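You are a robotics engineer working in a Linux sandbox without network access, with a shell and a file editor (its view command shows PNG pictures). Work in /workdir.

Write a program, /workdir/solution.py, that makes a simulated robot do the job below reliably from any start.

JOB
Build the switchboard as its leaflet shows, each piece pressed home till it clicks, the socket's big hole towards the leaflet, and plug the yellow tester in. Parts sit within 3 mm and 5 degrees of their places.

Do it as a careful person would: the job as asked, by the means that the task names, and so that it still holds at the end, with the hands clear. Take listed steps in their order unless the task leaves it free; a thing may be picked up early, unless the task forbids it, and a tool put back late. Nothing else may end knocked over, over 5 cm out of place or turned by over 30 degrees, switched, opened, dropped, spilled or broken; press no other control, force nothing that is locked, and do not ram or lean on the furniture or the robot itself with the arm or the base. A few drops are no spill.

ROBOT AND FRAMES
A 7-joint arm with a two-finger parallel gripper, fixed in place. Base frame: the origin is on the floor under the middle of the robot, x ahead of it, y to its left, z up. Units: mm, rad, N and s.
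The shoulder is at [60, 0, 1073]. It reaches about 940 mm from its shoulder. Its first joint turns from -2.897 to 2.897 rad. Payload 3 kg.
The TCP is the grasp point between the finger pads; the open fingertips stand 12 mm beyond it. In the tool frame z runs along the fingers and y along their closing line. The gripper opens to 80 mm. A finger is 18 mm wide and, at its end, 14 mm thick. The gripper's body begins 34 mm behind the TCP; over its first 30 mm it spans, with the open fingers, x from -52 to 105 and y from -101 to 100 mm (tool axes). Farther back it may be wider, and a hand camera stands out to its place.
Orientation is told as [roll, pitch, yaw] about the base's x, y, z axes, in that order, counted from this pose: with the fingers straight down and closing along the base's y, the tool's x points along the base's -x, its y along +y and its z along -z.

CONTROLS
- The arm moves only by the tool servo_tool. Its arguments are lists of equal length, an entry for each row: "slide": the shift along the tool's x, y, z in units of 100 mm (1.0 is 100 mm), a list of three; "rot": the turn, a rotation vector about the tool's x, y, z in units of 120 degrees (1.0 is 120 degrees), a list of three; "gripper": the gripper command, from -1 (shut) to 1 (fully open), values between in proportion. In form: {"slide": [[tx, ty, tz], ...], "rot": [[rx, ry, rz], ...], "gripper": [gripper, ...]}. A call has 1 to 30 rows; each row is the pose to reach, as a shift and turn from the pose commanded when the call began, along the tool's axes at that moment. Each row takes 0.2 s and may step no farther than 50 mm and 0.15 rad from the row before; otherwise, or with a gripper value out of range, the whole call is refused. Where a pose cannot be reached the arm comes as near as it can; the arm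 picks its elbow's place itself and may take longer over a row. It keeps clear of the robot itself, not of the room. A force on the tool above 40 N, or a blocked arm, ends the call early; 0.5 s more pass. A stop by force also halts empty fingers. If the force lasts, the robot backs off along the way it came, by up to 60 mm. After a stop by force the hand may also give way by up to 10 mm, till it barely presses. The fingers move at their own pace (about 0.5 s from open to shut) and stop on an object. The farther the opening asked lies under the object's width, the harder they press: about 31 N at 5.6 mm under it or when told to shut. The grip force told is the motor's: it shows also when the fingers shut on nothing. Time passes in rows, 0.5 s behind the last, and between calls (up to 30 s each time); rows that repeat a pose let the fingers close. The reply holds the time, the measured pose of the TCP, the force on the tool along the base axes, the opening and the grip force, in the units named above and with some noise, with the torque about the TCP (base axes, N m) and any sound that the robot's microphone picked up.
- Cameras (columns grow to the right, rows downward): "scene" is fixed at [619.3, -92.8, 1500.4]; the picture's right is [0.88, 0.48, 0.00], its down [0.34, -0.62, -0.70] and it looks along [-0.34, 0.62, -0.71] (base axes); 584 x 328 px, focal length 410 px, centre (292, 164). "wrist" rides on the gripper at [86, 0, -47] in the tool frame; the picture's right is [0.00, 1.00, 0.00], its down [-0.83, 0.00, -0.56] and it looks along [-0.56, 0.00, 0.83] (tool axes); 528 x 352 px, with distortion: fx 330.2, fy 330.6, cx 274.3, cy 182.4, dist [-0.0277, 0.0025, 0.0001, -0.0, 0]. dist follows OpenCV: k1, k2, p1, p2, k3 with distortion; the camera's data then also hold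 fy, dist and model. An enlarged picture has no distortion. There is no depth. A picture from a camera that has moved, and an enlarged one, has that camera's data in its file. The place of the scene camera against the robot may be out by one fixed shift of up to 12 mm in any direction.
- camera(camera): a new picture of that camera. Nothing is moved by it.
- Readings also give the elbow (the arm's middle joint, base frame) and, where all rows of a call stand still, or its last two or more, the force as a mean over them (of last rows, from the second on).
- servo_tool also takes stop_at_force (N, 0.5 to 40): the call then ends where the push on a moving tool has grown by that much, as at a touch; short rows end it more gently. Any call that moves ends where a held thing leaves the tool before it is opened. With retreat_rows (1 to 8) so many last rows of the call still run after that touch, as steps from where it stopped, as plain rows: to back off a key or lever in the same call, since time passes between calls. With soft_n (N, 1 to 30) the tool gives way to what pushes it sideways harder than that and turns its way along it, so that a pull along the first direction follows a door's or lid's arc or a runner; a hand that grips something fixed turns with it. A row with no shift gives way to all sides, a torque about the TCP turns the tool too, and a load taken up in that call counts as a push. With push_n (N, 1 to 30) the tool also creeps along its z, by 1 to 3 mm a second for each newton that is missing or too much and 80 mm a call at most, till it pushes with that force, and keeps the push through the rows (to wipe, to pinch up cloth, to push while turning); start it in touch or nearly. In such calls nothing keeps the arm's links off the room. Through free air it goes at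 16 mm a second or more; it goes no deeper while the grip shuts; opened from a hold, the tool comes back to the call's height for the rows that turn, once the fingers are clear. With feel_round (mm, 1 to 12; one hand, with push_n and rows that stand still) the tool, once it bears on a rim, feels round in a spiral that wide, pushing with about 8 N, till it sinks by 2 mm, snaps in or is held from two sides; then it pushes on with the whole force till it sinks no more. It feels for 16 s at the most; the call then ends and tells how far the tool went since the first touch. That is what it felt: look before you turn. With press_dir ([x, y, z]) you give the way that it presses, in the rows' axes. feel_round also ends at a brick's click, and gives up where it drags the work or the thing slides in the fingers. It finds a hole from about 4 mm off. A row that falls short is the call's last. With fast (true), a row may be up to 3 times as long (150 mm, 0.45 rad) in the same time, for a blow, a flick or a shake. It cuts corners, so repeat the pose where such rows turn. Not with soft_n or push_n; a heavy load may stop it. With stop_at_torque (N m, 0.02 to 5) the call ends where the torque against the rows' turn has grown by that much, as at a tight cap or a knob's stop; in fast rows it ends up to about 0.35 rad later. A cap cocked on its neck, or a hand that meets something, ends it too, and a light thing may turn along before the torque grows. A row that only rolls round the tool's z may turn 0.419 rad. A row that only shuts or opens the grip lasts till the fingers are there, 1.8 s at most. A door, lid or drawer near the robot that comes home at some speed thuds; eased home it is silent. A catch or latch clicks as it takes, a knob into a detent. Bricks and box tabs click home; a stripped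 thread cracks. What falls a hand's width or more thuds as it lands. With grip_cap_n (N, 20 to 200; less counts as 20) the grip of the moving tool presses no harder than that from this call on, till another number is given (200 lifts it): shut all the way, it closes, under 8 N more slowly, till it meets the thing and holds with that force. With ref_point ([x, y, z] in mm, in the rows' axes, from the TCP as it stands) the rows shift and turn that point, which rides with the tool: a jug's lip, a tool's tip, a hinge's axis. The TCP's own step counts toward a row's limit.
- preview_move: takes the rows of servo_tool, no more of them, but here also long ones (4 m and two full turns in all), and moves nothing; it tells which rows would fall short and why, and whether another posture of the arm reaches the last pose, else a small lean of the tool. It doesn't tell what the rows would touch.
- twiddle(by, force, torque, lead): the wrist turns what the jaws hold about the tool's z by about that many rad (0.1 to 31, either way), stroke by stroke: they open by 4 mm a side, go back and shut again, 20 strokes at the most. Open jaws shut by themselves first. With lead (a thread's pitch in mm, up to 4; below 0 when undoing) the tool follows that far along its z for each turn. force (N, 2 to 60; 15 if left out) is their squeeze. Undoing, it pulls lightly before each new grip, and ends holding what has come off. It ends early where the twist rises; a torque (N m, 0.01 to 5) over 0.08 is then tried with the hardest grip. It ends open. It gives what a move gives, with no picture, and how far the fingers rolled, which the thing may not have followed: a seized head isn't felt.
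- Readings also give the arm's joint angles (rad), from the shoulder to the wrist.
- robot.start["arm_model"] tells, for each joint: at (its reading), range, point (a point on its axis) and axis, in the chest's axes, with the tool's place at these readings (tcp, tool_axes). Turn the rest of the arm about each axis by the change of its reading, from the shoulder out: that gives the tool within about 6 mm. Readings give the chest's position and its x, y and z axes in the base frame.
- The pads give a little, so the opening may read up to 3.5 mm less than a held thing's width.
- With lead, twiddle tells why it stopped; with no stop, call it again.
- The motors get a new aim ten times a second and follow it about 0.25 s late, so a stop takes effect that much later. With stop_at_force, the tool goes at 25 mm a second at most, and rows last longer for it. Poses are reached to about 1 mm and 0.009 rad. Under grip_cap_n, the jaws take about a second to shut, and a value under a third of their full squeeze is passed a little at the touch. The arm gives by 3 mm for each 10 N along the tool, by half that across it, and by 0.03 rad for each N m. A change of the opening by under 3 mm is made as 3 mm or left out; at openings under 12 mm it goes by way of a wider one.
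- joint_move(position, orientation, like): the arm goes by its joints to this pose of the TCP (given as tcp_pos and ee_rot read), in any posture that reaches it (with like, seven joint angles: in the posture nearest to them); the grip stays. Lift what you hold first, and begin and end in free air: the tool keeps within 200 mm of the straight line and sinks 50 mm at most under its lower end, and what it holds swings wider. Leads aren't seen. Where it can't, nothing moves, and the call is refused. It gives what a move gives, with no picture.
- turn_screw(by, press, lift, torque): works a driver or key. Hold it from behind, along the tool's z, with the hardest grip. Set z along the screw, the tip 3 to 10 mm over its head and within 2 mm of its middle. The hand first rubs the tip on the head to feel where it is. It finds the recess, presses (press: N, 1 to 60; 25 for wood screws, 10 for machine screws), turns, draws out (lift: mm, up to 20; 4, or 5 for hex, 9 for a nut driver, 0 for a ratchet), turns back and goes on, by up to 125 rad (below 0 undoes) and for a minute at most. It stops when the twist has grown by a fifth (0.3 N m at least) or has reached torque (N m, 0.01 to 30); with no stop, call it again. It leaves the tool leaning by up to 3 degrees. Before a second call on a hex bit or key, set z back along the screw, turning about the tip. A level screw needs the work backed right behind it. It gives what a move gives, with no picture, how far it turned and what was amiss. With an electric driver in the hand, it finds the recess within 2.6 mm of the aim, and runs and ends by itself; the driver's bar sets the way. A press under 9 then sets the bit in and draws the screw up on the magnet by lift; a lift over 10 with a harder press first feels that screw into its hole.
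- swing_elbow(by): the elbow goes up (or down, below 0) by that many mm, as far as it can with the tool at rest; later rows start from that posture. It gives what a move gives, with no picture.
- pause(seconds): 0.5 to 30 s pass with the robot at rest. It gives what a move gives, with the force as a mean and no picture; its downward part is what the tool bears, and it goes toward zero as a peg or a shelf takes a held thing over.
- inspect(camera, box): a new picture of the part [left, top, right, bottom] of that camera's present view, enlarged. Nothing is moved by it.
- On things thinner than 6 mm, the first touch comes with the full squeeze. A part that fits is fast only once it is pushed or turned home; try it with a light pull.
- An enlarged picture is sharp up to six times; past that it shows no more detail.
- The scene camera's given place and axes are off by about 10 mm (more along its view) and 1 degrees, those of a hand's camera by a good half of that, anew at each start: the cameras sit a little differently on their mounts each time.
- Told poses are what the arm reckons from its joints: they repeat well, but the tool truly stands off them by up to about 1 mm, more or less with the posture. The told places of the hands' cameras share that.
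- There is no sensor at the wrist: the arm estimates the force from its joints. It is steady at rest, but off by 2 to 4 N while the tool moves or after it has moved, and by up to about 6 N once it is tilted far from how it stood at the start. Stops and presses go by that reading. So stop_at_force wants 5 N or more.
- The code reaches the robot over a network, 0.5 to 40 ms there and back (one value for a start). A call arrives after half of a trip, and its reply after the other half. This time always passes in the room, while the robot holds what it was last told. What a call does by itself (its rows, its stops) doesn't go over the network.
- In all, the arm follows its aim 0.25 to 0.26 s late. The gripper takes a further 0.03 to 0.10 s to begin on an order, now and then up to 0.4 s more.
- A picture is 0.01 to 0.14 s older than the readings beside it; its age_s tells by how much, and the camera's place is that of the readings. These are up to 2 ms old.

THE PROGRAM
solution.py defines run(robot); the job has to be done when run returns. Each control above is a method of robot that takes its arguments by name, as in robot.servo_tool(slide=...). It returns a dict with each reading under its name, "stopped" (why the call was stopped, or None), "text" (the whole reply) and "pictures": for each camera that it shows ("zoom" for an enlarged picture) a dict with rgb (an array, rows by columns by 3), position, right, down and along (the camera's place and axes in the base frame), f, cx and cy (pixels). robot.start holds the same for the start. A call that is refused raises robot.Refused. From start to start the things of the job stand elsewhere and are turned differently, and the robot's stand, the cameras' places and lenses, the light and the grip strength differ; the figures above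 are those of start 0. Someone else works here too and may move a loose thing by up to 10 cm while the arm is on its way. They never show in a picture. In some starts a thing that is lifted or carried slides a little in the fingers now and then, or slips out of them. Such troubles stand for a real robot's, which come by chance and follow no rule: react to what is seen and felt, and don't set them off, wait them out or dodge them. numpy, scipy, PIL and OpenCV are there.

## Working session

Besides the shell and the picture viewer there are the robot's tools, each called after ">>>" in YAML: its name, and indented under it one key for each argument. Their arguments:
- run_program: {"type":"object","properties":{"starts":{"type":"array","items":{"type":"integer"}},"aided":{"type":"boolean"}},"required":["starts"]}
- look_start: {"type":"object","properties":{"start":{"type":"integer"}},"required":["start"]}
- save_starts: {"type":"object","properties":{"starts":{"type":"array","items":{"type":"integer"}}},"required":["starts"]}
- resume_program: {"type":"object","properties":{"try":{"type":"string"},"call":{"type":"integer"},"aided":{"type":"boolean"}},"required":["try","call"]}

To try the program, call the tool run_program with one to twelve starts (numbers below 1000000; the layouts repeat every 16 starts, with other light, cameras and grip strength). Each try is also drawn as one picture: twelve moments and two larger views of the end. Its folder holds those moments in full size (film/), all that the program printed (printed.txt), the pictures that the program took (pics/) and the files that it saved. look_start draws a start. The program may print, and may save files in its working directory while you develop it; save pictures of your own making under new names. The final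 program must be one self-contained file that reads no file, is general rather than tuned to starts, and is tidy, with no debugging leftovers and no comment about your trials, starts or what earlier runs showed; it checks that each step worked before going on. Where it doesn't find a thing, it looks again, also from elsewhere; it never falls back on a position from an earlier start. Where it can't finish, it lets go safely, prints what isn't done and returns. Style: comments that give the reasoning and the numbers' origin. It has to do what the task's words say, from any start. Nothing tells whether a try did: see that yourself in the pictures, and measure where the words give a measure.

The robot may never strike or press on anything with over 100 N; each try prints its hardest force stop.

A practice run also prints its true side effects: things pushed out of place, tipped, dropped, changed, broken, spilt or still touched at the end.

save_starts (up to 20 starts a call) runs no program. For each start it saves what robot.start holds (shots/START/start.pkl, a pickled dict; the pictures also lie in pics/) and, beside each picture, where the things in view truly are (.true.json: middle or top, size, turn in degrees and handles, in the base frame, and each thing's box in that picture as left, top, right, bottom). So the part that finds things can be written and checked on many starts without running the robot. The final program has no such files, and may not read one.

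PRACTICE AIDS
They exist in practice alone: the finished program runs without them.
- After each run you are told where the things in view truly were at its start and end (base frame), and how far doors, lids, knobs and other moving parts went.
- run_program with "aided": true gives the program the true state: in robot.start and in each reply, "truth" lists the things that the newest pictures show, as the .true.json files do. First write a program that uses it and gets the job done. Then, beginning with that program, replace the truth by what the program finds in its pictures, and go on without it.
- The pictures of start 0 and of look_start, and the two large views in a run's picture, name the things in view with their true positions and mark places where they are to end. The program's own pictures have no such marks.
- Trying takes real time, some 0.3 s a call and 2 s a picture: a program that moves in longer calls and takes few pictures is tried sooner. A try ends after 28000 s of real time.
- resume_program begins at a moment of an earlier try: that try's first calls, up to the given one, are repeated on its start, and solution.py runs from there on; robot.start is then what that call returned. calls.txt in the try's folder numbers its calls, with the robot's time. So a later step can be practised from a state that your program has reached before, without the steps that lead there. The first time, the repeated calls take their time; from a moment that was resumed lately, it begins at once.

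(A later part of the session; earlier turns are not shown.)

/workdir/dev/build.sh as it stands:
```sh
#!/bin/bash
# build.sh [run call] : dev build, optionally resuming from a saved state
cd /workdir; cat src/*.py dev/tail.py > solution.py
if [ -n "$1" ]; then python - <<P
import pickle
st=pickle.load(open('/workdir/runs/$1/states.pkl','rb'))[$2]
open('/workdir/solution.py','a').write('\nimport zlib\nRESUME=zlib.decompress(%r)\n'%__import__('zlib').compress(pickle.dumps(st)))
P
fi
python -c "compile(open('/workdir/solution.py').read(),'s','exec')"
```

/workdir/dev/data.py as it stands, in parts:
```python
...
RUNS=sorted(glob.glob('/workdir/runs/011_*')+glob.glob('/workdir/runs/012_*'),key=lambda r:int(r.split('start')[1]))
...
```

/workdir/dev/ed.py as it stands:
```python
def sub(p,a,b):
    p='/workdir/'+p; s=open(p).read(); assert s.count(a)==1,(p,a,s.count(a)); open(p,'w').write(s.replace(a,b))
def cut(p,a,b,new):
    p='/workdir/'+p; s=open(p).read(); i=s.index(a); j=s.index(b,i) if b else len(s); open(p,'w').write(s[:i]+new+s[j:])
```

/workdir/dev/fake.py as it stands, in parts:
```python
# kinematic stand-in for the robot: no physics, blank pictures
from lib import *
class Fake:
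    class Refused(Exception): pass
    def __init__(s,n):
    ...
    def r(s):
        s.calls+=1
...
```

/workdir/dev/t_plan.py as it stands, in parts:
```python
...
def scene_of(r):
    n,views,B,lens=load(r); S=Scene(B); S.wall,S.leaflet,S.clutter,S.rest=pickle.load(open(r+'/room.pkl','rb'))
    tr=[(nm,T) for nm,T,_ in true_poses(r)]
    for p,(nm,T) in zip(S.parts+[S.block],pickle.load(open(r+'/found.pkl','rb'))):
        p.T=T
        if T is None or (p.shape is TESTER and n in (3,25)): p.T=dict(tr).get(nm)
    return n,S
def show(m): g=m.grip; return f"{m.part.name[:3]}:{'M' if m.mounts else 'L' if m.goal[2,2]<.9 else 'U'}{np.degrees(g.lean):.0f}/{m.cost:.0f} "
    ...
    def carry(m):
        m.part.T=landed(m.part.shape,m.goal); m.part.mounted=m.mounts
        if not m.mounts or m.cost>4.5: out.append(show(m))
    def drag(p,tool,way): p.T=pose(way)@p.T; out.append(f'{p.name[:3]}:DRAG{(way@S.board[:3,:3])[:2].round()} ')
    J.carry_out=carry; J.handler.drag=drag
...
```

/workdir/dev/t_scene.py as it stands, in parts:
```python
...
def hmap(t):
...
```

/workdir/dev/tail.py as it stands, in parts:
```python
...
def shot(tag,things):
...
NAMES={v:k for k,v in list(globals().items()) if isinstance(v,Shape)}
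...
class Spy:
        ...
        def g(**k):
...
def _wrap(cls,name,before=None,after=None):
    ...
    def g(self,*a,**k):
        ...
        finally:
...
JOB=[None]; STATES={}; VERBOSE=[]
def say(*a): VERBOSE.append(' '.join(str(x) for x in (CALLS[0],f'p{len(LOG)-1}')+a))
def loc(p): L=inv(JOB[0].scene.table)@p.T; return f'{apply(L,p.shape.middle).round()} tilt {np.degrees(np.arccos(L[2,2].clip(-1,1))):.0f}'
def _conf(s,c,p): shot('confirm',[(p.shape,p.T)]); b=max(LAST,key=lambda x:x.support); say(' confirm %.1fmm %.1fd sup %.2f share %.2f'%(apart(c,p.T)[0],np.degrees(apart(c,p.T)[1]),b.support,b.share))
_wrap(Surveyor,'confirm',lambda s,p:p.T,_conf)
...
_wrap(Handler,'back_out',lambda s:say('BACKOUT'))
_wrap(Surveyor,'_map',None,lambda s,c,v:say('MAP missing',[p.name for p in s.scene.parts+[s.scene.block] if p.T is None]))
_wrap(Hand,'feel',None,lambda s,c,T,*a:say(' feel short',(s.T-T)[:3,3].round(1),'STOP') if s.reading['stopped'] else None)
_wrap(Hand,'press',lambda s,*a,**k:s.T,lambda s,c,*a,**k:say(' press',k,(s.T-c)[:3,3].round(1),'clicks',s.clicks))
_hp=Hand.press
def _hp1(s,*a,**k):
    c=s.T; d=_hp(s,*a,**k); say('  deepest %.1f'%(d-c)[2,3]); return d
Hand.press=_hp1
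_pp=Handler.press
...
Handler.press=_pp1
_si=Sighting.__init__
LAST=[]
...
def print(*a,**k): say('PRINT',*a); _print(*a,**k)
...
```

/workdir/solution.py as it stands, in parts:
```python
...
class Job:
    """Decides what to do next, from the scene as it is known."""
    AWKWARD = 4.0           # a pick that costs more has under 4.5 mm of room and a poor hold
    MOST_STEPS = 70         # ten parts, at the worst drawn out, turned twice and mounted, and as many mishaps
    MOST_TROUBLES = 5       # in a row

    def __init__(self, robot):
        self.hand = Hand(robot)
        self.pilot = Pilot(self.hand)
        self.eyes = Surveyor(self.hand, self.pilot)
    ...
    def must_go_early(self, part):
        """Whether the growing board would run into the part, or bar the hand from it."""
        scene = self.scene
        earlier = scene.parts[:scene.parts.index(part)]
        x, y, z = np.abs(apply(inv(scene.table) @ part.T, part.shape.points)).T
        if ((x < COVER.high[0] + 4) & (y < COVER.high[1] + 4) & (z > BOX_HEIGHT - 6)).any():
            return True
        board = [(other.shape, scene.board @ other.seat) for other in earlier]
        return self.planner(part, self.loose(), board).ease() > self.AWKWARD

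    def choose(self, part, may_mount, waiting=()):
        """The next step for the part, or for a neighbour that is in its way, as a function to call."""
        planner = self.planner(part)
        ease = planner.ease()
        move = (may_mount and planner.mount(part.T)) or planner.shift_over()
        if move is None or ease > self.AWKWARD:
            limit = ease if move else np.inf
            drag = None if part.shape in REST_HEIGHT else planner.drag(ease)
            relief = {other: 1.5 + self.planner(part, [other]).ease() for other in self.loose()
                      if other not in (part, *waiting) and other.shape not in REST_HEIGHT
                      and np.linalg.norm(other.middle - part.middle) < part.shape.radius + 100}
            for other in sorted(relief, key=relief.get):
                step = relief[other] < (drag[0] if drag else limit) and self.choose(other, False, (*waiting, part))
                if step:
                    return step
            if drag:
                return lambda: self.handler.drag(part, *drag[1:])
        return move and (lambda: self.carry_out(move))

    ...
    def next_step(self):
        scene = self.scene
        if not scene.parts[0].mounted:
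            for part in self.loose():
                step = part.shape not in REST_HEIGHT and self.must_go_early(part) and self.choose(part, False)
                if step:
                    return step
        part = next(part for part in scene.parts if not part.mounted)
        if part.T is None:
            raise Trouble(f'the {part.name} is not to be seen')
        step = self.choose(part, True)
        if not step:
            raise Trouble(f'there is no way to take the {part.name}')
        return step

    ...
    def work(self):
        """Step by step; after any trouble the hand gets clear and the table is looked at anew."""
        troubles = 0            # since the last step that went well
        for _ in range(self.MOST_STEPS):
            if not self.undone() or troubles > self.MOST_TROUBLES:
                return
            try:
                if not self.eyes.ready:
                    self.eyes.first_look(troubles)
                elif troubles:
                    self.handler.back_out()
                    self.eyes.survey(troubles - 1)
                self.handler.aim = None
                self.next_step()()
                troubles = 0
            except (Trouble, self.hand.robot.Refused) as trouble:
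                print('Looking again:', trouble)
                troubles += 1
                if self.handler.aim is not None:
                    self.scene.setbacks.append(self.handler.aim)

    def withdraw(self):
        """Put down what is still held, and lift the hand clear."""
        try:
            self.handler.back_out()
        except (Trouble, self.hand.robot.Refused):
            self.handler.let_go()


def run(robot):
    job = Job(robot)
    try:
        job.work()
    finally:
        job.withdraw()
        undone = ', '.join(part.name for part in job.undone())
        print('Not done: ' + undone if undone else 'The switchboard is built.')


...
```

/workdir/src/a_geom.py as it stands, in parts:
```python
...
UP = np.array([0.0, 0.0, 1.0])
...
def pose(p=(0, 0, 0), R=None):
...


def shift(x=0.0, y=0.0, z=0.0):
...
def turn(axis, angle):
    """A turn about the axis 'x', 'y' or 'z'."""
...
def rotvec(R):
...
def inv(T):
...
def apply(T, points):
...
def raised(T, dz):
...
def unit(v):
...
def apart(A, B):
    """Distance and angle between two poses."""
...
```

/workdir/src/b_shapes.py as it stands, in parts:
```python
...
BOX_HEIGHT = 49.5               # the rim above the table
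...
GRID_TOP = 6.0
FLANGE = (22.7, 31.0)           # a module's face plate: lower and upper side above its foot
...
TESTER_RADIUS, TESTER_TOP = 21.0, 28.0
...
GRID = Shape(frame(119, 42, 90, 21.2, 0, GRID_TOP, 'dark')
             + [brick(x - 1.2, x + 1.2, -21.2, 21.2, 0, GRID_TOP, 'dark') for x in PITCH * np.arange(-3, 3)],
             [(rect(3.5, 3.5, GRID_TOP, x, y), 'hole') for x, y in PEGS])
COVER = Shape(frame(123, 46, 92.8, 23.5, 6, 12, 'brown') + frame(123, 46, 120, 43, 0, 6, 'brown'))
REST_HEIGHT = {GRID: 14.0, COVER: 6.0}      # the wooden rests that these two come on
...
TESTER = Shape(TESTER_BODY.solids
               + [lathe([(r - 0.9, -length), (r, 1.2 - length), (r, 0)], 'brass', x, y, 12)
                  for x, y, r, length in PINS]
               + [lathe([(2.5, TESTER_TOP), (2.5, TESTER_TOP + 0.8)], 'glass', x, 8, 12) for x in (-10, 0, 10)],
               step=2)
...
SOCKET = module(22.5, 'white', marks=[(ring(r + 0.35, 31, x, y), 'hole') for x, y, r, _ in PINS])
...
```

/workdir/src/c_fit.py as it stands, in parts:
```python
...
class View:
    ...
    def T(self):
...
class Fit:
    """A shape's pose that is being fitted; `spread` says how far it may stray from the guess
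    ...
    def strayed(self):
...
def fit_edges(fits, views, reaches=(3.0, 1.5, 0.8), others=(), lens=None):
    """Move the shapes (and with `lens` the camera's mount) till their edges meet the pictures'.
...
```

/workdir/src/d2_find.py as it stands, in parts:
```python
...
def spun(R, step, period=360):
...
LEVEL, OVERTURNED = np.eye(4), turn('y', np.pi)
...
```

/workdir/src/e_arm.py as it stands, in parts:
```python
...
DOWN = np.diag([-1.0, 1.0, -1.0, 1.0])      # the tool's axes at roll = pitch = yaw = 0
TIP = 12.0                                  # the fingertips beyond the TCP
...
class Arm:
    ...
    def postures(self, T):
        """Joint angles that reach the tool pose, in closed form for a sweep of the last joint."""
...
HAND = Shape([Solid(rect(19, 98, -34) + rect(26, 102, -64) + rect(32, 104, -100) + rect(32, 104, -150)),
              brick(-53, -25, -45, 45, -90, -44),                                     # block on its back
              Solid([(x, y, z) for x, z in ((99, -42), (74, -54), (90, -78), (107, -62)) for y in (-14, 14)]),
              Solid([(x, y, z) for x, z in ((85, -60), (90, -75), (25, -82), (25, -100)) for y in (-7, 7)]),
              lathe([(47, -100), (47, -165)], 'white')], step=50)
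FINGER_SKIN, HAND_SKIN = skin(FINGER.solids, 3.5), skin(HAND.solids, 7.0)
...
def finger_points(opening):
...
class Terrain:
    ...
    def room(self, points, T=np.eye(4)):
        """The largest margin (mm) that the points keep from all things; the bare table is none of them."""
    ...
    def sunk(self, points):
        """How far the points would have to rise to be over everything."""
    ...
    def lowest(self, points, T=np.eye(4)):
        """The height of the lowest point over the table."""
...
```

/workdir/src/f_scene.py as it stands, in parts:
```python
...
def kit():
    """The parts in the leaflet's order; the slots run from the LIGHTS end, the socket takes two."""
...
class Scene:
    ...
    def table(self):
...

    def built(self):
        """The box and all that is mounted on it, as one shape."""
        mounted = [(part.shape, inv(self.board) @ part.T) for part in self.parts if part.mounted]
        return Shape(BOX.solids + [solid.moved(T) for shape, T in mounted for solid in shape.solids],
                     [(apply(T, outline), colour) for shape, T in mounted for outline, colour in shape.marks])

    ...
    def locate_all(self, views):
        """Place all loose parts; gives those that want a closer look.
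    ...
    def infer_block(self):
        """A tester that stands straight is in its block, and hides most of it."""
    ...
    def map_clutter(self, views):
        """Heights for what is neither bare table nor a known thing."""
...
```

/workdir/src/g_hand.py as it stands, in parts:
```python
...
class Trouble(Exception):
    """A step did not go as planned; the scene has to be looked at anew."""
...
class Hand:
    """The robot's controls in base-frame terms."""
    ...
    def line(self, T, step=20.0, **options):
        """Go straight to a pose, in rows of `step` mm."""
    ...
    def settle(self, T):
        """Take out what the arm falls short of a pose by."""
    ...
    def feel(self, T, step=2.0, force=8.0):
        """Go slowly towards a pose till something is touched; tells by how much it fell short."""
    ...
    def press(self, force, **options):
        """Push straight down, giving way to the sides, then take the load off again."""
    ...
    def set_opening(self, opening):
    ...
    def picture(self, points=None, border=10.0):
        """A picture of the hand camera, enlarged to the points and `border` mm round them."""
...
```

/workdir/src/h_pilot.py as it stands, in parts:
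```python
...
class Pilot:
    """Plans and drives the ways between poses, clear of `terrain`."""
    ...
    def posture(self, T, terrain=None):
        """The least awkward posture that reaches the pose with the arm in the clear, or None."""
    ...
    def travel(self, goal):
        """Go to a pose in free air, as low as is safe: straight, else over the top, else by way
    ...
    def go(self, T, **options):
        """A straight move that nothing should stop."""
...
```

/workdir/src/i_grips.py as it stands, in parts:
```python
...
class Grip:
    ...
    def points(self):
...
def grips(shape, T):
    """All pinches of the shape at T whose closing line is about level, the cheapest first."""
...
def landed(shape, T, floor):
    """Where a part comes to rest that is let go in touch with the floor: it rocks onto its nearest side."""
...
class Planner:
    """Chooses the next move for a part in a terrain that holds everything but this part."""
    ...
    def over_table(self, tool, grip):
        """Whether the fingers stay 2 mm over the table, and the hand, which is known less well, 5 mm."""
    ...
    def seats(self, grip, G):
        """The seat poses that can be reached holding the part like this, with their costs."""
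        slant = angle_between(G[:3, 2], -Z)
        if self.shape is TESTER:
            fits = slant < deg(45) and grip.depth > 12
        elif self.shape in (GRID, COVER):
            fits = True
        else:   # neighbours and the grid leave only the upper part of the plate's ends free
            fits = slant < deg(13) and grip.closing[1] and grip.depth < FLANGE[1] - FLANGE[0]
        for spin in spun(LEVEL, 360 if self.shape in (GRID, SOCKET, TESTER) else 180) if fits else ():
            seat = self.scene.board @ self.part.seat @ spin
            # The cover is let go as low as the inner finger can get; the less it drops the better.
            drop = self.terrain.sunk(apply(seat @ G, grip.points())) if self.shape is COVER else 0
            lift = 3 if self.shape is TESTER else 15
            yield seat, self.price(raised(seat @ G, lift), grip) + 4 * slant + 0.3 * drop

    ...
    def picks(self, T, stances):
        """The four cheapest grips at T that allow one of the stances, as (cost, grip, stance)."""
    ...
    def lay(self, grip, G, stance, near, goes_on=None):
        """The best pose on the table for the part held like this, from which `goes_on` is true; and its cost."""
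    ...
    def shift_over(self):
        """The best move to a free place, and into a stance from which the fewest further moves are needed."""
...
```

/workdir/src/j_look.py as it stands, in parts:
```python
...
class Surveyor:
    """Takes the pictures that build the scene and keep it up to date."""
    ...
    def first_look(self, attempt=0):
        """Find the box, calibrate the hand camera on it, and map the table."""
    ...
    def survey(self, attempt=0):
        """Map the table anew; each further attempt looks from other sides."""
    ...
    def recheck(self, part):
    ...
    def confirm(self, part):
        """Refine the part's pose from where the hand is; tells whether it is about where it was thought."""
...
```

```bash
cd /workdir; cat > src/k_handle.py <<'EOF'


# ======================================================================
# Handling
# ======================================================================
class Handler:
    """Picks, sets down and mounts parts; every step is checked, and raises Trouble if it failed."""
    HOVER = 45.0            # from here the camera has the part in the middle of its picture
    PUSH = 30.0             # the firmest push that a push fit is said to need
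    # How far a part hangs over its seat for the last look: just clear of all it has to enter.
    LAST_LOOK = {GRID: 12.0, COVER: 24.0, TESTER: 28.0}
    # Nearer to its seat than this a part has entered it, and stays there when it is let go.
    ENTERED = {GRID: 3.5, COVER: 5.0, TESTER: 12.0}
    # Openings at which both fingertips bear on a part's rim and on no button or lamp, and that rim's height.
    PRESS_ON = {GRID: (50.0, GRID_TOP), COVER: (55.0, COVER.high[2]), TESTER: (22.0, TESTER_TOP)}
    HOME = 1.0              # what the arm can be off by; a part that stands no higher is home

    def __init__(self, hand, pilot, eyes):
        self.hand, self.pilot, self.eyes = hand, pilot, eyes
        self.held = self.grip = self.hold = None        # the part, its pinch and its pose in tool axes
        self.aim = None                                 # the tool pose that the present step works at

    @property
    def scene(self):
        return self.eyes.scene

    def rise(self, height):
        self.pilot.go(raised(self.hand.T, height), step=10)

    def pick(self, part, grip):
        """Take the part up; tells False, having touched nothing, if it lies otherwise than was thought."""
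        hand, pilot = self.hand, self.pilot
        pilot.terrain, self.aim = self.scene.terrain(), grip.tool(part.T)
        hand.set_opening(grip.opening)
        pilot.travel(grip.tool(part.T, self.HOVER))
        if not self.eyes.confirm(part):
            if part.examined:
                raise Trouble(f'the {part.name} is not where it was')
            self.eyes.recheck(part)
            return False
        above, tool = grip.tool(part.T, grip.depth + 6), grip.tool(part.T)
        if hand.feel(above, 4) < 2.5:
            hand.settle(above)
            hand.feel(tool)
        if apart(hand.T, tool)[0] > 2.5:
            raise Trouble(f'the hand met something on the way to the {part.name}')
        hand.set_opening(grip.width - 10)       # twice what the full squeeze needs
        self.held, self.grip = part, grip
        self.hold = shift(y=-(inv(hand.T) @ tool)[1, 3]) @ inv(hand.T) @ part.T       # the jaws centre it
        if not self.grips_well():
            self.release()
            raise Trouble(f'the fingers missed the {part.name}')
        pilot.terrain, pilot.load = self.scene.terrain([part]), apply(self.hold, part.shape.points)
        if hand.feel(pose(grip.tool(part.T, 35)[:3, 3] - tool[:3, 3]) @ hand.T, 5, 15) > 5:
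            raise Trouble(f'the {part.name} is caught, or has slipped')
        self.check_grip()
        return True

    def grips_well(self):
        """The pads give, so a held part reads up to 3.5 mm thinner than it is."""
        return -4 < self.hand.opening - self.grip.width < 2.5

    def check_grip(self):
        if not self.grips_well():
            raise Trouble(f'the {self.held.name} is not properly in the fingers')

    def release(self):
        part = self.held
        part.T, part.examined = self.hand.T @ self.hold, False
        self.hand.set_opening(self.grip.opening)
        self.held, self.pilot.load = None, np.zeros((0, 3))
        self.rise(self.HOVER)

    def _fit_held(self, view):
        """Between flat pads a part can only slide, and turn about the closing line; a round one also rolls."""
        tool, shape, fits = self.hand.T, self.held.shape, []
        rolls, play = ((0, -0.2, 0.2), 0.1) if shape is TESTER else ((0,), 0.03)
        for slide, twist in ((4, 0.15), (10, 0.45)):
            slides = (0, -slide, slide)
            for x, z, angle, roll in itertools.product(slides, slides, (0, -twist, twist), rolls):
                start = tool @ shift(x, 0, z) @ turn('y', angle) @ self.hold @ turn('z', roll)
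                fits.append(Fit(shape, tool @ self.hold, (6, 0.15, 6, play, 0.3, play), tool[:3, :3], start))
                fit_edges(fits[-1:], [view], (3, 1.5, 1))
            # Of fits that are equally good, the one that has moved least is the likeliest.
            best = max(fits, key=lambda fit: fit.support - 0.002 * np.linalg.norm(fit.strayed()[:3]))
            if best.support > 0.55:
                break
        return best

    def look_in_hand(self, target=None):
        """Measure how the part sits in the fingers; with a target on the board, also the board's
        pose in the same picture, so that the camera's errors cancel. Gives the board's pose."""
        hand, scene, part = self.hand, self.scene, self.held
        self.check_grip()
        poses = [hand.T @ self.hold] + ([] if target is None else [target])
        view = self.eyes.picture(np.vstack([apply(T, part.shape.corners) for T in poses]), 15)
        fits = [self._fit_held(view)]
        if target is not None:
            fits.append(Fit(scene.built(), scene.board, (1, 1, 0.7, 0.003, 0.003, 0.005)))
        fit_edges(fits, [view], (2, 1.2, 0.8, 0.6), lens=hand.lens)
        hand.lens.error = hand.lens.expected.copy()
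        if fits[0].support < 0.3:
            raise Trouble(f'the {part.name} has shifted in the fingers')
        self.hold = inv(hand.T) @ fits[0].T
        self.pilot.load = apply(self.hold, part.shape.points)
        return fits[-1].T

    def tool_for(self, T):
        """The tool pose that brings the held part to T. If the part has turned in the fingers,
        the hand may have no room for that."""
        tool, terrain = T @ inv(self.hold), self.pilot.terrain
        if (terrain.room(HAND_SKIN, tool) < 1.5 or terrain.lowest(HAND.corners, tool) < 1
                or self.pilot.posture(tool) is None):
            raise Trouble(f'the {self.held.name} has turned too far in the fingers')
        return tool

    def lower(self, goal, slack):
        """Lower the held part till it touches, at most `slack` mm over its goal, and let it go."""
        part = self.held
        if self.hand.feel(raised(goal, -2) @ inv(self.hold), 1.2, 5) > slack + 2:
            raise Trouble(f'the {part.name} met something on its way to the table')
        self.release()
        part.T = landed(part.shape, part.T, self.scene.table[2, 3])

    def set_down(self, goal):
        self.aim = goal @ inv(self.hold)
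        self.pilot.travel(raised(self.aim, 30))
        self.look_in_hand()
        self.hand.settle(raised(self.tool_for(goal), 12))
        self.lower(goal, 6)

    def mount(self, seat):
        """Bring the held part into its seat and press it home."""
        hand, part = self.hand, self.held
        on_board, clicks = inv(self.scene.board) @ seat, hand.clicks
        lift, entered = self.LAST_LOOK.get(part.shape, 36.0), self.ENTERED.get(part.shape, 9.0)
        self.aim = seat @ inv(self.hold)
        self.pilot.travel(raised(self.aim, lift))
        for _ in range(3):
            hand.settle(raised(seat, lift) @ inv(self.hold))
            seat = self.look_in_hand(seat) @ on_board
            tool = self.tool_for(seat)
            hand.settle(raised(tool, lift - 4))
            if part.shape is COVER:
                # The inner finger stops just short of the modules; the cover drops the rest of the way.
                fingers = apply(tool, self.grip.points())
                hand.feel(raised(tool, self.pilot.terrain.sunk(fingers) + 0.7), 1.5, 5)
                self.check_grip()
                break
            hand.feel(raised(tool, -1), 1.5)
            self.check_grip()
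            on_rim = hand.T[2, 3] - tool[2, 3] > entered
            deepest = hand.press(self.PUSH, **({'feel_round': 3} if on_rim else {'soft_n': 3}))
            if hand.clicks > clicks or deepest[2, 3] - tool[2, 3] < entered:
                break
            self.rise(tool[2, 3] + lift - hand.T[2, 3])
        else:
            raise Trouble(f'the {part.name} does not go in')
        self.release()
        part.T, part.presses = seat, 0
        if hand.clicks == clicks or part.shape is TESTER:
            self.press_home(part, seat, clicks)
        part.T, part.mounted = self.scene.board @ on_board, True

    def press_home(self, part, seat, clicks):
        """Press a part that lies in its seat with the fingertips; `clicks` were heard before it went in."""
        hand, pilot = self.hand, self.pilot
        straddle, height = self.PRESS_ON.get(part.shape, (37.0, FLANGE[1]))
        tools = [seat @ shift(z=height + TIP) @ spin @ DOWN for spin in spun(LEVEL, 180)]
        tool = min(tools, key=lambda T: (pilot.posture(T) is None, apart(T, hand.T)[1]))
        pilot.terrain = self.scene.terrain()
        part.presses += 1
        hand.set_opening(straddle)
        pilot.travel(raised(tool, 30))
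        hand.settle(raised(tool, 18))
        hand.feel(raised(tool, -1), 1.5)
        proud = hand.press(self.PUSH)[2, 3] - tool[2, 3]
        self.rise(self.HOVER)
        if proud > (3 if hand.clicks > clicks else 1) * self.HOME:
            raise Trouble(f'the {part.name} does not go home')
        part.T, part.mounted = seat, True

    def shove(self, shove):
        """Shift a part over the table with the shut fingers, and look where it has got to."""
        hand, pilot, part, tool = self.hand, self.pilot, shove.part, shove.tool
        pilot.terrain, self.aim = self.scene.terrain(), tool
        hand.set_opening(0)
        pilot.travel(raised(tool, self.HOVER))
        part.shoves += 1
        goal, slack = (raised(tool, -4), 8) if shove.on_top else (tool, 2)
        if hand.feel(goal, 2, 5) > slack:
            raise Trouble(f'the hand met something on the way to the {part.name}')
        if shove.on_top:
            hand.line(raised(hand.T, -2))       # some 7 N, by how the arm gives
        start, ahead = hand.T, unit(shove.way)
        hand.feel(pose(shove.way + shove.GAP * ahead) @ start, 3, 12)
        moved = (hand.T - start)[:3, 3] * [1, 1, 0]
        hand.line(pose(2 * (UP if shove.on_top else -ahead)) @ hand.T)
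        self.rise(self.HOVER)
        part.T = pose((0.5 if shove.on_top else 0.9) * moved) @ part.T      # it slips or rolls under the fingers
        self.eyes.recheck(part)

    def back_out(self):
        """After trouble: get clear, and lay what is still in the fingers on a free part of the table."""
        hand, pilot, part = self.hand, self.pilot, self.held
        hand.feel(raised(hand.T, self.HOVER), 5, 20)
        if part is None or hand.opening < hand.asked + 1.5:
            self.held, pilot.load = None, np.zeros((0, 3))
            return
        planner, G = Planner(pilot, self.scene, part, pilot.terrain), inv(self.hold)
        stances = [planner.stance(self.grip, G, rank)[1] for rank in planner.stances()]
        for stance in stances + [pose(R=(T @ self.hold)[:3, :3]) for T in (hand.T, DOWN)]:
            goal = None if stance is None else planner.lay(self.grip, G, stance, hand.T[:3, 3])[1]
            if goal is not None:
                self.aim = goal @ G
                pilot.travel(raised(self.aim, 30))
                self.lower(goal, 22)        # it may hang otherwise than is known
                return
        raise Trouble(f'there is no room to put the {part.name} down')

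    def let_go(self):
        """The last resort: lower what is held till it touches, and leave it there."""
        hand = self.hand
        if self.held is not None:
            hand.feel(raised(hand.T, self.scene.table[2, 3] + TIP - hand.T[2, 3]), 5)
            hand.set_opening(self.grip.opening)
        hand.feel(raised(hand.T, self.HOVER), 5, 20)
EOF
cat > src/l_job.py <<'EOF'


# ======================================================================
# The job
# ======================================================================
class Job:
    """Decides what to do next, from the scene as it is known."""
    AWKWARD = 4.0           # a pick that costs more has under 4.5 mm of room and a poor hold
    RISKY = 7.0             # and here next to no room; only then is a shove the surer way
    MOST_STEPS = 70         # ten parts, at the worst shoved, turned twice and mounted, and as many mishaps
    MOST_TROUBLES = 5       # in a row

    def __init__(self, robot):
        self.hand = Hand(robot)
        self.pilot = Pilot(self.hand)
        self.eyes = Surveyor(self.hand, self.pilot)
        self.handler = Handler(self.hand, self.pilot, self.eyes)

    @property
    def scene(self):
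        return self.eyes.scene

    def loose(self):
        return [part for part in self.scene.parts if not part.mounted and part.T is not None]

    def planner(self, part, without=(), extra=()):
        return Planner(self.pilot, self.scene, part, self.scene.terrain([part, *without], extra))

    def must_go_early(self, part):
        """Whether the growing board would run into the part, or bar the hand from it."""
        scene = self.scene
        x, y, z = np.abs(apply(inv(scene.table) @ part.T, part.shape.points)).T
        if ((x < COVER.high[0] + 4) & (y < COVER.high[1] + 4) & (z > BOX_HEIGHT - 6)).any():
            return True
        board = [(other.shape, scene.board @ other.seat) for other in scene.parts[:scene.parts.index(part)]]
        later = self.planner(part, self.loose(), board).ease()
        return later > self.AWKWARD and later > self.planner(part, self.loose()).ease() + 1

    def in_seat(self, part):
        """The seat pose that the part lies in without being home, if it does."""
        for seat in self.scene.seats(part):
            x, y, z = (inv(seat) @ part.T)[:3, 3]
            if np.hypot(x, y) < 2.5 and z < 12 and apart(seat, part.T)[1] < 0.15:
                return seat
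        return None

    def choose(self, part, may_mount, waiting=()):
        """The next step for the part, or for a neighbour that is in its way, as a function to call."""
        if part.shape is TESTER and not part.examined:      # how it has rolled shows only close up
            return lambda: self.eyes.recheck(part)
        planner = self.planner(part)
        ease = planner.ease()
        move = (may_mount and planner.mount(part.T)) or planner.shift_over()
        if move is None or ease > self.AWKWARD:
            shove = planner.shove(ease) if part.shape not in REST_HEIGHT and (move is None or ease > self.RISKY) else None
            limit = shove.cost if shove else ease if move else np.inf
            relief = {other: 1.5 + self.planner(part, [other]).ease() for other in self.loose()
                      if other not in (part, *waiting) and other.shape not in REST_HEIGHT
                      and np.linalg.norm(other.middle - part.middle) < part.shape.radius + 100}
            for other in sorted(relief, key=relief.get):
                step = relief[other] < limit and self.choose(other, False, (*waiting, part))
                if step:
                    return step
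            if shove:
                return lambda: self.handler.shove(shove) if part.examined else self.eyes.recheck(part)
        return move and (lambda: self.carry_out(move))

    def carry_out(self, move):
        if self.handler.pick(move.part, move.grip):
            (self.handler.mount if move.mounts else self.handler.set_down)(move.goal)

    def next_step(self):
        part = self.undone()[0]
        if part.shape is GRID:
            for other in self.loose():
                step = other.shape not in REST_HEIGHT and self.must_go_early(other) and self.choose(other, False)
                if step:
                    return step
        if part.T is None:
            raise Trouble(f'the {part.name} is not to be seen')
        seat = self.in_seat(part)
        if seat is not None and part.presses < 2:
            return lambda: self.handler.press_home(part, seat, self.hand.clicks)
        step = self.choose(part, True)
        if not step:
            raise Trouble(f'there is no way to take the {part.name}')
        return step

    def undone(self):
        return [part for part in (self.scene.parts if self.scene else kit()) if not part.mounted]

    def work(self):
        """Step by step; after any trouble the hand gets clear and the table is looked at anew."""
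        troubles = 0            # since the last step that went well
        for _ in range(self.MOST_STEPS):
            if not self.undone() or troubles > self.MOST_TROUBLES:
                return
            try:
                if not self.eyes.ready:
                    self.eyes.first_look(troubles)
                elif troubles:
                    self.handler.back_out()
                    self.eyes.survey(troubles - 1)
                self.handler.aim = None
                self.next_step()()
                troubles = 0
            except (Trouble, self.hand.robot.Refused) as trouble:
                print('Looking again:', trouble)
                troubles += 1
                if self.handler.aim is not None:
                    self.scene.setbacks.append(self.handler.aim)

    def withdraw(self):
        """Put down what is still held, and lift the hand clear."""
        try:
            self.handler.back_out()
        except (Trouble, self.hand.robot.Refused):
            self.handler.let_go()


def run(robot):
    job = Job(robot)
    try:
        job.work()
    finally:
        job.withdraw()
        undone = ', '.join(part.name for part in job.undone())
        print('Not done: ' + undone if undone else 'The switchboard is built.')
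EOF
dev/e <<'EOF'
from ed import *
sub('src/f_scene.py','''    def built(self):''','''    def seats(self, part):
        """The poses that are right for the part; keyed ones have only one."""
        return [self.board @ part.seat @ spin for spin in spun(LEVEL, 360 if part.shape in (GRID, SOCKET, TESTER) else 180)]

    def built(self):''')
sub('src/i_grips.py','''        for spin in spun(LEVEL, 360 if self.shape in (GRID, SOCKET, TESTER) else 180) if fits else ():
            seat = self.scene.board @ self.part.seat @ spin
''','''        for seat in self.scene.seats(self.part) if fits else ():
''')
EOF
cat dev/data.py dev/t_scene.py; ls runs | tail -40
```

```text
from lib import *
import truth
RUNS=sorted(glob.glob('/workdir/runs/011_*')+glob.glob('/workdir/runs/012_*'),key=lambda r:int(r.split('start')[1]))
def load(r):
    n=int(r.split('start')[1]); L=pickle.load(open(r+'/log.pkl','rb')); lens=Lens()
    views=[View(e['pic'],lens,[(FINGER,e['T']@T) for T in finger_poses(e['opening'])]) for e in L]
    c=r+'/cal.pkl'
    if os.path.exists(c): B,lens.error=pickle.load(open(c,'rb'))
    else:
        f,sc=find_box(views[0],770,views[0].on_level(views[0].centre,770),250)
        f=calibrate(views,f,lens); B=f.T; print(n,'sup',round(f.support,2),B[:3,3].round(1),round(np.degrees(heading(B[:3,0])),2),lens.error)
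        pickle.dump((B,lens.error),open(c,'wb'))
    return n,views,B,lens
if __name__=='__main__':
    for r in RUNS:
        if os.path.exists(r+'/cal.pkl'): os.remove(r+'/cal.pkl')
        load(r)
SH={'module grid':GRID,'light switch':SWITCH,'bell button':BELL,'circuit breaker':BREAKER,'pilot lamp module':LAMP,'power switch':POWER,'three-pin module':SOCKET,'cover plate':COVER,'socket tester':TESTER,'pin block':PIN_BLOCK}
def true_poses(r):
    c=r+'/true.pkl'
    if os.path.exists(c): return pickle.load(open(c,'rb'))
    n,views,B,lens=load(r); out=[]
    for t in truth.all_things(n):
        if t['name'] not in SH: continue
        s=SH[t['name']]
        if any(nm==t['name'] and np.linalg.norm(apply(T,s.middle)-t['centre'])<8 for nm,T,_ in out): continue
        yaw,tilt=deg(t['yaw']),deg(t['tilt'])
        if tilt==0: Rs=[turn('z',yaw)]
        elif s in (COVER,) or (s is TESTER and tilt<1): Rs=[pose(R=rotmat([tilt*np.cos(a),tilt*np.sin(a),0]))@turn('z',yaw) for a in deg(np.arange(0,360,30))]
        elif s is TESTER: Rs=[turn('z',a)@turn('y',tilt)@turn('z',b) for a in deg(np.arange(0,360,30)) for b in deg(np.arange(0,360,45))]
        else: Rs=[turn('z',yaw+a)@turn('y',k*tilt) for a in (0,np.pi) for k in (1,-1)]
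        fits=[]
        near=sorted([v for v in views if v.shows(np.array(t['centre']),15) and not hidden(np.array([t['centre']])+[0,0,10],v.eye,[(BOX,B)]+v.screens)[0]],key=lambda v:-v.scale(np.array(t['centre'])))[:4]
        for R in Rs:
            f=Fit(s,pose(t['centre'])@R@pose(-s.middle),(1.5,1.5,1.5,.15,.15,.15) if s is TESTER else (1.5,1.5,1.5,.03,.03,.03)); fit_edges([f],near,(3,1.5,1),[(BOX,B)]); fits.append(f)
        f=max(fits,key=lambda f:f.support); out.append((t['name'],f.T,f.support))
        print(n,t['name'],t['tilt'],round(f.support,2),len(near),f.strayed()[:3].round(1),end='; ') if f.support<0.5 else None
    pickle.dump(out,open(c,'wb')); return out
from data import *
import time
NM={v:k for k,v in SH.items()}
sel=[int(a) for a in sys.argv[1:]]
def hmap(t):
    h=t.heights; im=cv2.applyColorMap(np.uint8(np.clip(h,0,80)*3+15),cv2.COLORMAP_TURBO)[...,::-1].copy(); im[h<-10]=255
    return im[(Terrain.YS>-380)&(Terrain.YS<210)][:,(Terrain.XS>-340)&(Terrain.XS<480)][::-1]
if __name__=='__main__':
  for r in RUNS:
    n,views,B,lens=load(r)
    if sel and n not in sel: continue
    t0=time.time(); S=Scene(B); S.white=box_white(views,B)
    for v in views: classify(v,S.white)
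    S.find_walls(views); S.locate_all(views); S.map_clutter(views); line=f'{n}: wall {S.wall} leaf {S.leaflet} '
    tr=true_poses(r)
    for p in S.parts+[S.block]:
        if p.T is None: line+=f'NO {p.name} '; continue
        shape=p.shape
        errs=[(np.linalg.norm(apply(T,shape.middle)-p.middle),min(np.degrees(apart(T@turn('z',a),p.T)[1]) for a in ((0,) if shape in (GRID,SOCKET,TESTER,PIN_BLOCK) else (0,np.pi)))) for nm,T,_ in tr if SH[nm] is shape]
        e=min(errs) if errs else (0,0)
        if e[0]>3 or e[1]>6: line+=f'{p.name} {e[0]:.0f}mm {e[1]:.0f}d; '
    print(line,round(time.time()-t0))
    cv2.imwrite(r+'/map.png',hmap(S.terrain()))
    pickle.dump([(NM[p.shape],p.T) for p in S.parts+[S.block]],open(r+'/found.pkl','wb'))
    pickle.dump((S.wall,S.leaflet,S.clutter,S.rest),open(r+'/room.pkl','wb'))
002_start1
003_start1
004_start1
005_start1
006_start10
007_start6
010_start0
010_start3
011_start0
011_start1
011_start2
011_start3
011_start4
011_start5
011_start6
011_start7
012_start24
012_start25
012_start26
012_start27
012_start28
012_start29
012_start30
012_start31
013_start30
014_start3
015_start14
015_start15
015_start4
```

```bash
cd /workdir; dev/e <<'EOF'
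from ed import *
cut('dev/tail.py','def _conf(s,c,p)','_wrap(Surveyor,\'_map\'','''def _conf(s,c,p): shot('confirm',[(p.shape,p.T)]); b=max(LAST,key=lambda x:x.support); say(' confirm %.1fmm %.1fd sup %.2f share %.2f'%(apart(c,p.T)[0],np.degrees(apart(c,p.T)[1]),b.support,b.share),'NO' if p.T is c else '')
_wrap(Surveyor,'confirm',lambda s,p:p.T,_conf)
_wrap(Surveyor,'examine',lambda s,p,*a:p.T,lambda s,c,p,*a:(shot('examine',[(p.shape,p.T)]),say(' examine',p.name,loc(p),'%.1fmm %.1fd'%(apart(c,p.T)[0],np.degrees(apart(c,p.T)[1])))) if p.T is not None else say(' examine LOST',p.name))
_fe=fit_edges; FITS=[None]
def fit_edges(fits,*a,**k):
    if k.get('lens') is not None: FITS[0]=fits
    return _fe(fits,*a,**k)
def _lih0(s,*a): FITS[0]=None; return s.hold
def _lih(s,c,*a):
    if FITS[0] is None: return
    f,b=(FITS[0]+[None])[:2]; shot('hand',[(x.shape,x.T) for x in FITS[0] if x and NAMES.setdefault(x.shape,'built')]); R=s.hand.T[:3,:3]; d=np.r_[apply(f.T,f.shape.middle)-apply(s.hand.T@c,f.shape.middle),rotvec(f.T[:3,:3]@(s.hand.T@c)[:3,:3].T)]
    say(' inhand',(d[:3]@R).round(1),np.degrees(d[3:]@R).round(1),'sup %.2f'%f.support,*((b.strayed()[:3].round(1),'%.2f'%b.support) if b else ()))
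_wrap(Handler,'look_in_hand',_lih0,_lih)
_wrap(Handler,'pick',lambda s,p,g:say('PICK',p.name,loc(p),'xyz'[np.abs(g.closing).argmax()],f'w{g.width:.0f} l{np.degrees(g.lean):.0f} d{g.depth} o{g.opening:.0f}'),lambda s,c,p,g:say(' w',s.hand.opening))
_wrap(Handler,'shove',lambda s,v:say('SHOVE',v.part.name,loc(v.part),'top' if v.on_top else 'behind',(v.way@s.scene.board[:3,:3]).round()))
_wrap(Handler,'set_down',lambda s,g:say('LAY',(inv(s.scene.table)@g)[:3,3].round()))
_wrap(Handler,'mount',lambda s,g:say('MOUNT'))
_wrap(Handler,'press_home',lambda s,p,*a:say('PRESS',p.name))
_wrap(Handler,'back_out',lambda s:say('BACKOUT'))
''')
cut('dev/tail.py','_wrap(Hand,\'feel\'','_si=Sighting','''_wrap(Hand,'feel',None,lambda s,c,T,*a:say(' feel short',(s.T-T)[:3,3].round(1),'STOP') if s.reading['stopped'] else None)
_hp=Hand.press
def _hp1(s,*a,**k):
    c=s.T; d=_hp(s,*a,**k); say(' press',list(k),(d-c)[:3,3].round(1),'z %.1f'%(inv(JOB[0].scene.board)@d)[2,3],'clicks',s.clicks); return d
Hand.press=_hp1
''')
sub('dev/t_scene.py',"S.locate_all(views); S.map_clutter(views);","S.locate_all(views); S.infer_block(); S.map_clutter(views);")
sub('dev/t_plan.py',"    tr=[(nm,T)","    S.edge=-421; tr=[(nm,T)")
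sub('dev/t_plan.py',"    return n,S","    S.infer_block(); return n,S")
sub('dev/t_plan.py',"m.part.T=landed(m.part.shape,m.goal);","m.part.T=m.goal if m.mounts else landed(m.part.shape,m.goal,S.table[2,3]);")
cut('dev/t_plan.py',"    def drag(","    try:",'''    def shove(v): v.part.T=pose(v.way)@v.part.T; v.part.shoves+=1; out.append(f'{v.part.name[:3]}:{"DRAG" if v.on_top else "PUSH"}{(v.way@S.board[:3,:3])[:2].round()} ')
    J.carry_out=carry; J.handler.shove=shove
    for p in S.parts: p.examined=True
''')
EOF
cd dev; (timeout 560 python t_plan.py 0 1 2 3 4 5 6 7 > /tmp/p1.txt 2>&1 &) ; timeout 560 python t_plan.py 24 25 26 27 28 29 30 31 > /tmp/p2.txt 2>&1; sleep 5; cat /tmp/p1.txt /tmp/p2.txt
```

```text
0: tes:L-7/5 fir:U14/5 sec:L7/2 sec:U-14/2 bel:U14/5 cir:U-14/6 pil:U-14/3 pow:U-20/2 soc:U7/4 cov:M7/5 tes:L0/4 tes:L0/4 tes:L0/4 tes:L0/4 tes:L0/4 tes:M50/5  12
1: fir:U-26/5 sec:L0/1 sec:U-14/2 bel:L14/5 bel:U-14/3 cir:U-7/4 pil:DRAG[ -0. -65.] pil:U-14/3 pow:U40/3 cov:M-7/5 tes:DRAG[-33. -89.] tes:L0/4 tes:L0/4 tes:L0/4 tes:L0/4 tes:M50/5  18
2: bel:L7/7 fir:L7/5 fir:U-20/4 sec:U-14/5 bel:U-26/5 bel:M7/10 cir:U-14/3 pil:U-14/2 pow:U-14/3 soc:M7/7 cov:M7/5 tes:DRAG[-94.  17.] **there is no way to take the tester 19
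3: cir:L20/6 fir:U-14/5 sec:U-14/2 bel:L7/6 bel:U46/4 cir:U-14/2 pil:U-14/2 pow:U-14/2 cov:M7/5 tes:L-26/6 tes:L0/4 tes:M50/5  9
4: fir:L20/3 fir:U-14/7 sec:L0/10 sec:U-14/4 bel:L-20/6 bel:U40/3 cir:U-14/2 pil:U-14/2 pow:U-14/2 soc:U0/3 cov:M0/5  13
5: bel:L-26/10 fir:U-20/3 sec:U-14/3 bel:U-14/2 cir:U-14/2 pil:U-14/2 pow:U-14/2 soc:U14/9 cov:M7/5  14
6: bel:DRAG[17. 10.] fir:U14/4 sec:U40/4 bel:U14/4 cir:L0/5 cir:U-14/4 pil:U-14/3 pow:U-14/2 cov:M-7/6  15
24: bel:U-26/4 gri:M-14/5 fir:U-14/6 sec:U-26/5 cir:U-7/5 pil:L0/4 pil:U-14/2 pow:L-14/6 pow:U-14/2 cov:M7/5 tes:L7/5 tes:L20/4 tes:L46/5 tes:M50/5  11
25: fir:L0/6 fir:U-14/3 bel:L7/6 bel:U-14/3 cir:U-14/2 pil:L0/4 pil:U-14/2 pow:U-14/2 cov:M-7/5 tes:L0/5 tes:L0/4 tes:M46/6  7
26: bel:L30/9 fir:U-20/3 sec:U-14/3 bel:U-20/3 cir:U-20/3 pil:U-26/5 pow:U40/4 tes:L-26/4 soc:U20/6 cov:M7/5 tes:M46/5  9
27: fir:L0/2 fir:U-20/2 sec:L-30/5 sec:U-26/7 bel:U-14/3 cir:U40/5 pil:U-30/3 pow:U-14/2 cov:M0/6  8
28: pow:DRAG[ 35. -20.] pow:U-14/6 fir:U-14/7 sec:U-20/3 bel:L7/3 bel:U-14/2 cir:U-14/2 pil:U-14/2 soc:U7/3 cov:M7/5  14
29: fir:U-14/2 sec:U14/4 soc:U0/5 bel:L0/7 bel:U-14/3 cir:U-14/3 pil:L-7/2 pil:U-14/2 pow:U-14/2 cov:M7/5  13
30: fir:L14/6 fir:U-14/2 soc:U-7/4 bel:L0/8 bel:U-14/4 cir:U-20/2 pil:U-20/3 pow:U46/10 cov:M0/5 tes:M50/5  11
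31: soc:U14/6 fir:DRAG[ 92. -25.] fir:L7/8 fir:U-14/3 sec:U40/4 bel:U-30/3 cir:U-7/9 pil:L-20/6 pil:U-14/2 pow:U-14/6 cov:M7/5 tes:L0/4 tes:L0/4 tes:M50/5  24
```

```bash
cd /workdir; dev/e <<'EOF'
from t_plan import *
from t_scene import hmap
r=[r for r in RUNS if r.endswith('start2')][0]
n,S=scene_of(r); J=Job(Fake(n)); J.eyes.scene=S
for p in S.parts[:-1]: p.T=S.board@p.seat; p.mounted=True
t=S.parts[-1]; t.examined=True
L=inv(S.table)@t.T; print(L.round(2)); 
P=J.planner(t); print('ease',P.ease())
print((inv(S.table)@S.block.T).round(1) if S.block.T is not None else None)
im=hmap(S.terrain()); 
sv=P.shove(P.ease()); print(sv and (sv.on_top, sv.way@S.board[:3,:3], sv.cost))
t.T=pose(sv.way)@t.T; P=J.planner(t); print('ease',P.ease()); R=P.stances(); print([len(x) for x in R])
print([ [(round(c,1)) for c,g,s in P.picks(t.T,x)] for x in R])
cv2.imwrite('/tmp/a.png',cv2.resize(np.hstack([im,hmap(S.terrain())]),None,fx=1.3,fy=1.3)[...,::-1])
EOF
```

```text
[[ 0.1   0.2  -0.97 62.72]
 [-0.41 -0.88 -0.22 80.17]
 [-0.91  0.42 -0.   21.37]
 [ 0.    0.    0.    1.  ]]
ease 21.166666666666664
[[  1.    0.    0.   89.8]
 [ -0.    1.   -0.  117.7]
 [ -0.    0.    1.   -0.8]
 [  0.    0.    0.    1. ]]
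(True, array([-93.537,  16.607,  -0.08 ]), np.float64(17.57638888888889))
ease 13.38888888888889
[21, 39, 57, 75, 93]
[[], [], [], [], []]
```

View /tmp/a.png

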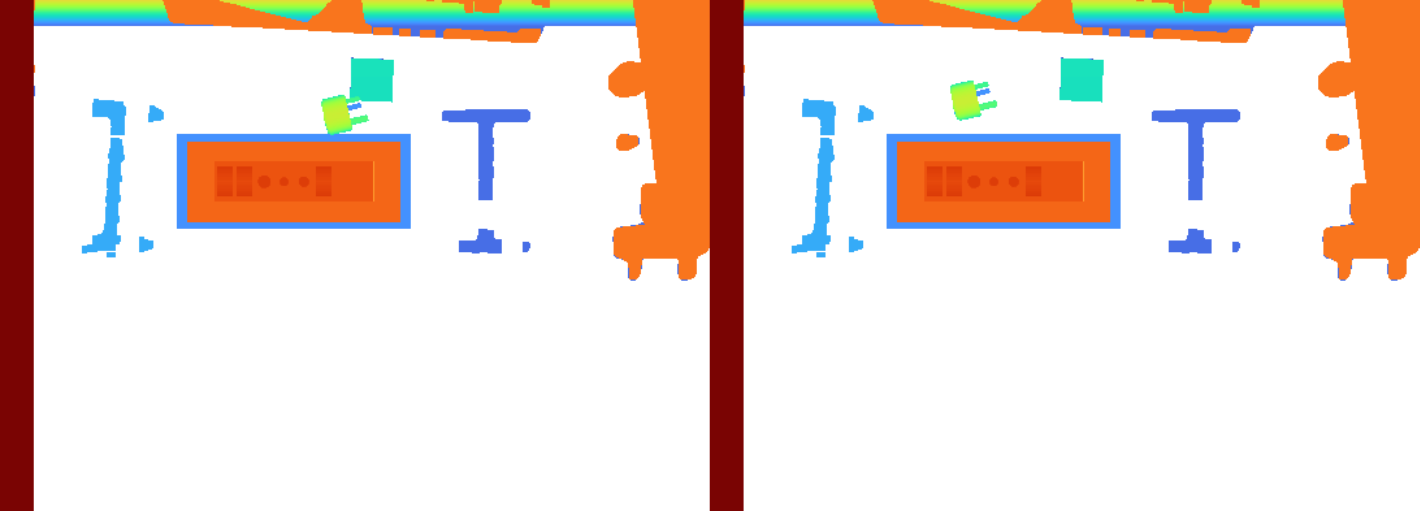

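```bash
cd /workdir; dev/e <<'EOF'
from ed import *
sub('src/l_job.py',"return later > self.AWKWARD and later > self.planner(part, self.loose()).ease() + 1","return later > self.RISKY or (later > self.AWKWARD and later > self.planner(part, self.loose()).ease() + 1)")
EOF
cd dev; (timeout 560 python t_plan.py 0 1 2 3 4 5 6 7 > /tmp/p1.txt 2>&1 &) ; timeout 560 python t_plan.py 24 25 26 27 28 29 30 31 > /tmp/p2.txt 2>&1; sleep 5; cat /tmp/p1.txt /tmp/p2.txt; cd ..; dev/build.sh
```

```text
0: tes:L-7/5 fir:U14/5 sec:L7/2 sec:U-14/2 bel:U14/5 cir:U-14/6 pil:U-14/3 pow:U-20/2 soc:U7/4 cov:M7/5 tes:L0/4 tes:L0/4 tes:L0/4 tes:L0/4 tes:L0/4 tes:M50/5  11
1: tes:DRAG[ -0. -40.] fir:U-26/5 sec:L0/1 sec:U-14/2 bel:L14/5 bel:U-14/3 cir:U-14/4 tes:L0/4 pil:U-14/9 pow:U-14/2 cov:M-7/5 tes:M50/5  14
2: bel:L7/7 soc:U-14/6 tes:DRAG[-94.  17.] fir:L-14/6 fir:U-14/5 sec:U-14/5 bel:U-26/5 bel:M7/10 cir:U-14/3 pil:U-14/2 pow:U-14/3 cov:M7/5 **there is no way to take the tester 22
3: cir:L20/6 fir:U-14/5 sec:U-14/2 bel:L7/6 bel:U46/4 cir:U-14/2 pil:U-14/2 pow:U-14/2 cov:M7/5 tes:L-26/6 tes:L0/4 tes:M50/5  9
4: fir:L20/3 fir:U-14/7 sec:L0/10 sec:U-14/4 bel:L-20/6 bel:U40/3 cir:U-14/2 pil:U-14/2 pow:U-14/2 soc:U0/3 cov:M0/5  13
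5: bel:L-26/10 fir:U-20/3 sec:U-14/3 bel:U-14/2 cir:U-14/2 pil:U-14/2 pow:U-14/2 soc:U14/9 cov:M7/5  13
24: bel:U-26/4 gri:M-14/5 fir:U-14/6 sec:U-26/5 cir:U-7/5 pil:L0/4 pil:U-14/2 pow:L-14/6 pow:U-14/2 cov:M7/5 tes:L7/5 tes:L20/4 tes:L46/5 tes:M50/5  9
25: fir:L0/6 fir:U-14/3 bel:L7/6 bel:U-14/3 cir:U-14/2 pil:L0/4 pil:U-14/2 pow:U-14/2 cov:M-7/5 tes:L0/5 tes:L0/4 tes:M46/6  6
26: bel:L30/9 fir:U-20/3 sec:U-14/3 bel:U-20/3 cir:U-20/3 pil:U-26/5 pow:U40/4 tes:L-26/4 soc:U20/6 cov:M7/5 tes:M46/5  9
27: fir:L0/2 fir:U-20/2 sec:L-30/5 sec:U-26/7 bel:U-14/3 cir:U40/5 pil:U-30/3 pow:U-14/2 cov:M0/6  9
28: pow:DRAG[ 35. -20.] pow:U-14/6 fir:U-14/7 sec:U-20/3 bel:L7/3 bel:U-14/2 cir:U-14/2 pil:U-14/2 soc:U7/3 cov:M7/5  14
29: fir:U-14/2 sec:U14/4 soc:U0/5 bel:L0/7 bel:U-14/3 cir:U-14/3 pil:L-7/2 pil:U-14/2 pow:U-14/2 cov:M7/5  13
30: fir:L14/6 fir:U-14/2 soc:U-7/4 bel:L0/8 bel:U-14/4 cir:U-20/2 pil:U-20/3 pow:U46/10 cov:M0/5 tes:M50/5  10
31: fir:DRAG[ 33. -23.] fir:L14/9 fir:U-26/2 sec:U40/4 bel:U-30/3 cir:U-7/8 pil:L-20/6 pil:U-14/2 pow:U-14/6 soc:U14/5 cov:M7/5 tes:L0/4 tes:L0/4 tes:M50/5  15
```

```bash
cd /workdir; cat /tmp/p1.txt | tail -2; dev/e <<'EOF'
from t_plan import *
from t_scene import hmap
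r=[r for r in RUNS if r.endswith('start2')][0]
n,S=scene_of(r); J=Job(Fake(n)); J.eyes.scene=S
print('shoulder in table',apply(inv(S.table),J.pilot.arm.shoulder), S.leaflet)
t=S.parts[-1]; t.examined=True
for way in ((0,0,0),(-94,17,0),(-60,0,0),(-94,30,0)):
    T=pose(S.board[:3,:3]@way)@t.T
    P=J.planner(t,J.loose()); print(way,'ease',P.ease(T))
    import collections; c=collections.Counter()
    for g in grips(TESTER,T):
        tool=g.tool(T)
        if not P.over_table(tool,g): c['table']+=1; continue
        rf=P.terrain.room(finger_points(g.opening),tool); rh=P.terrain.room(HAND_SKIN,tool)
        q=J.pilot.posture(tool,P.terrain) is not None
        c[(rf>=1.5,rh>=1.5,q,len(J.pilot.arm.postures(tool))>0)]+=1
    print(c)
EOF
```

```text
5: bel:L-26/10 fir:U-20/3 sec:U-14/3 bel:U-14/2 cir:U-14/2 pil:U-14/2 pow:U-14/2 soc:U14/9 cov:M7/5  13
6: bel:DRAG[17. 10.] fir:U14/4 sec:U40/4 bel:U14/4 cir:L0/5 cir:U-14/4 pil:U-14/3 pow:U-14/2 cov:M-7/6  15
shoulder in table [ 143.411 -659.404  354.414] 179.0
(0, 0, 0) ease 21.166666666666664
Counter({'table': 208, (False, False, True, True): 200, (False, False, False, False): 52, (False, True, True, True): 8})
(-94, 17, 0) ease 13.38888888888889
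Counter({'table': 208, (False, False, True, True): 165, (True, False, False, False): 52, (False, False, False, False): 36, (True, False, True, True): 7})
(-60, 0, 0) ease 17.833333333333336
Counter({'table': 208, (False, False, True, True): 196, (False, False, False, False): 52, (False, True, True, True): 12})
(-94, 30, 0) ease 12.0
Counter({'table': 208, (True, False, False, False): 172, (True, False, True, True): 60, (False, False, True, True): 28})
```

>>> look_start:
  start: 2

```text
time: 0.0
tcp_pos: [416.8, -123.5, 995.9]
ee_rot: [0.0, 0.0, -0.002]
contact_force: [0.0, 0.0, 0.0]
wrist_torque: [0.0, 0.0, 0.0]
grip_width: 80.0
finger_force: 0.1
joint angles: [-0.124, -0.426, -0.215, 2.71, -0.117, 0.853, -0.243]
elbow: [1.0, -10.0, 1394.1]
chest position: [0.1, 0.0, 1073.0]
chest axes: [[1.0, -0.0004, 0.0], [0.0004, 1.0, 0.0], [0.0, 0.0, 1.0]]
pictures: runs/016_start2/pics/000_scene.png, runs/016_start2/pics/000_wrist.png
```

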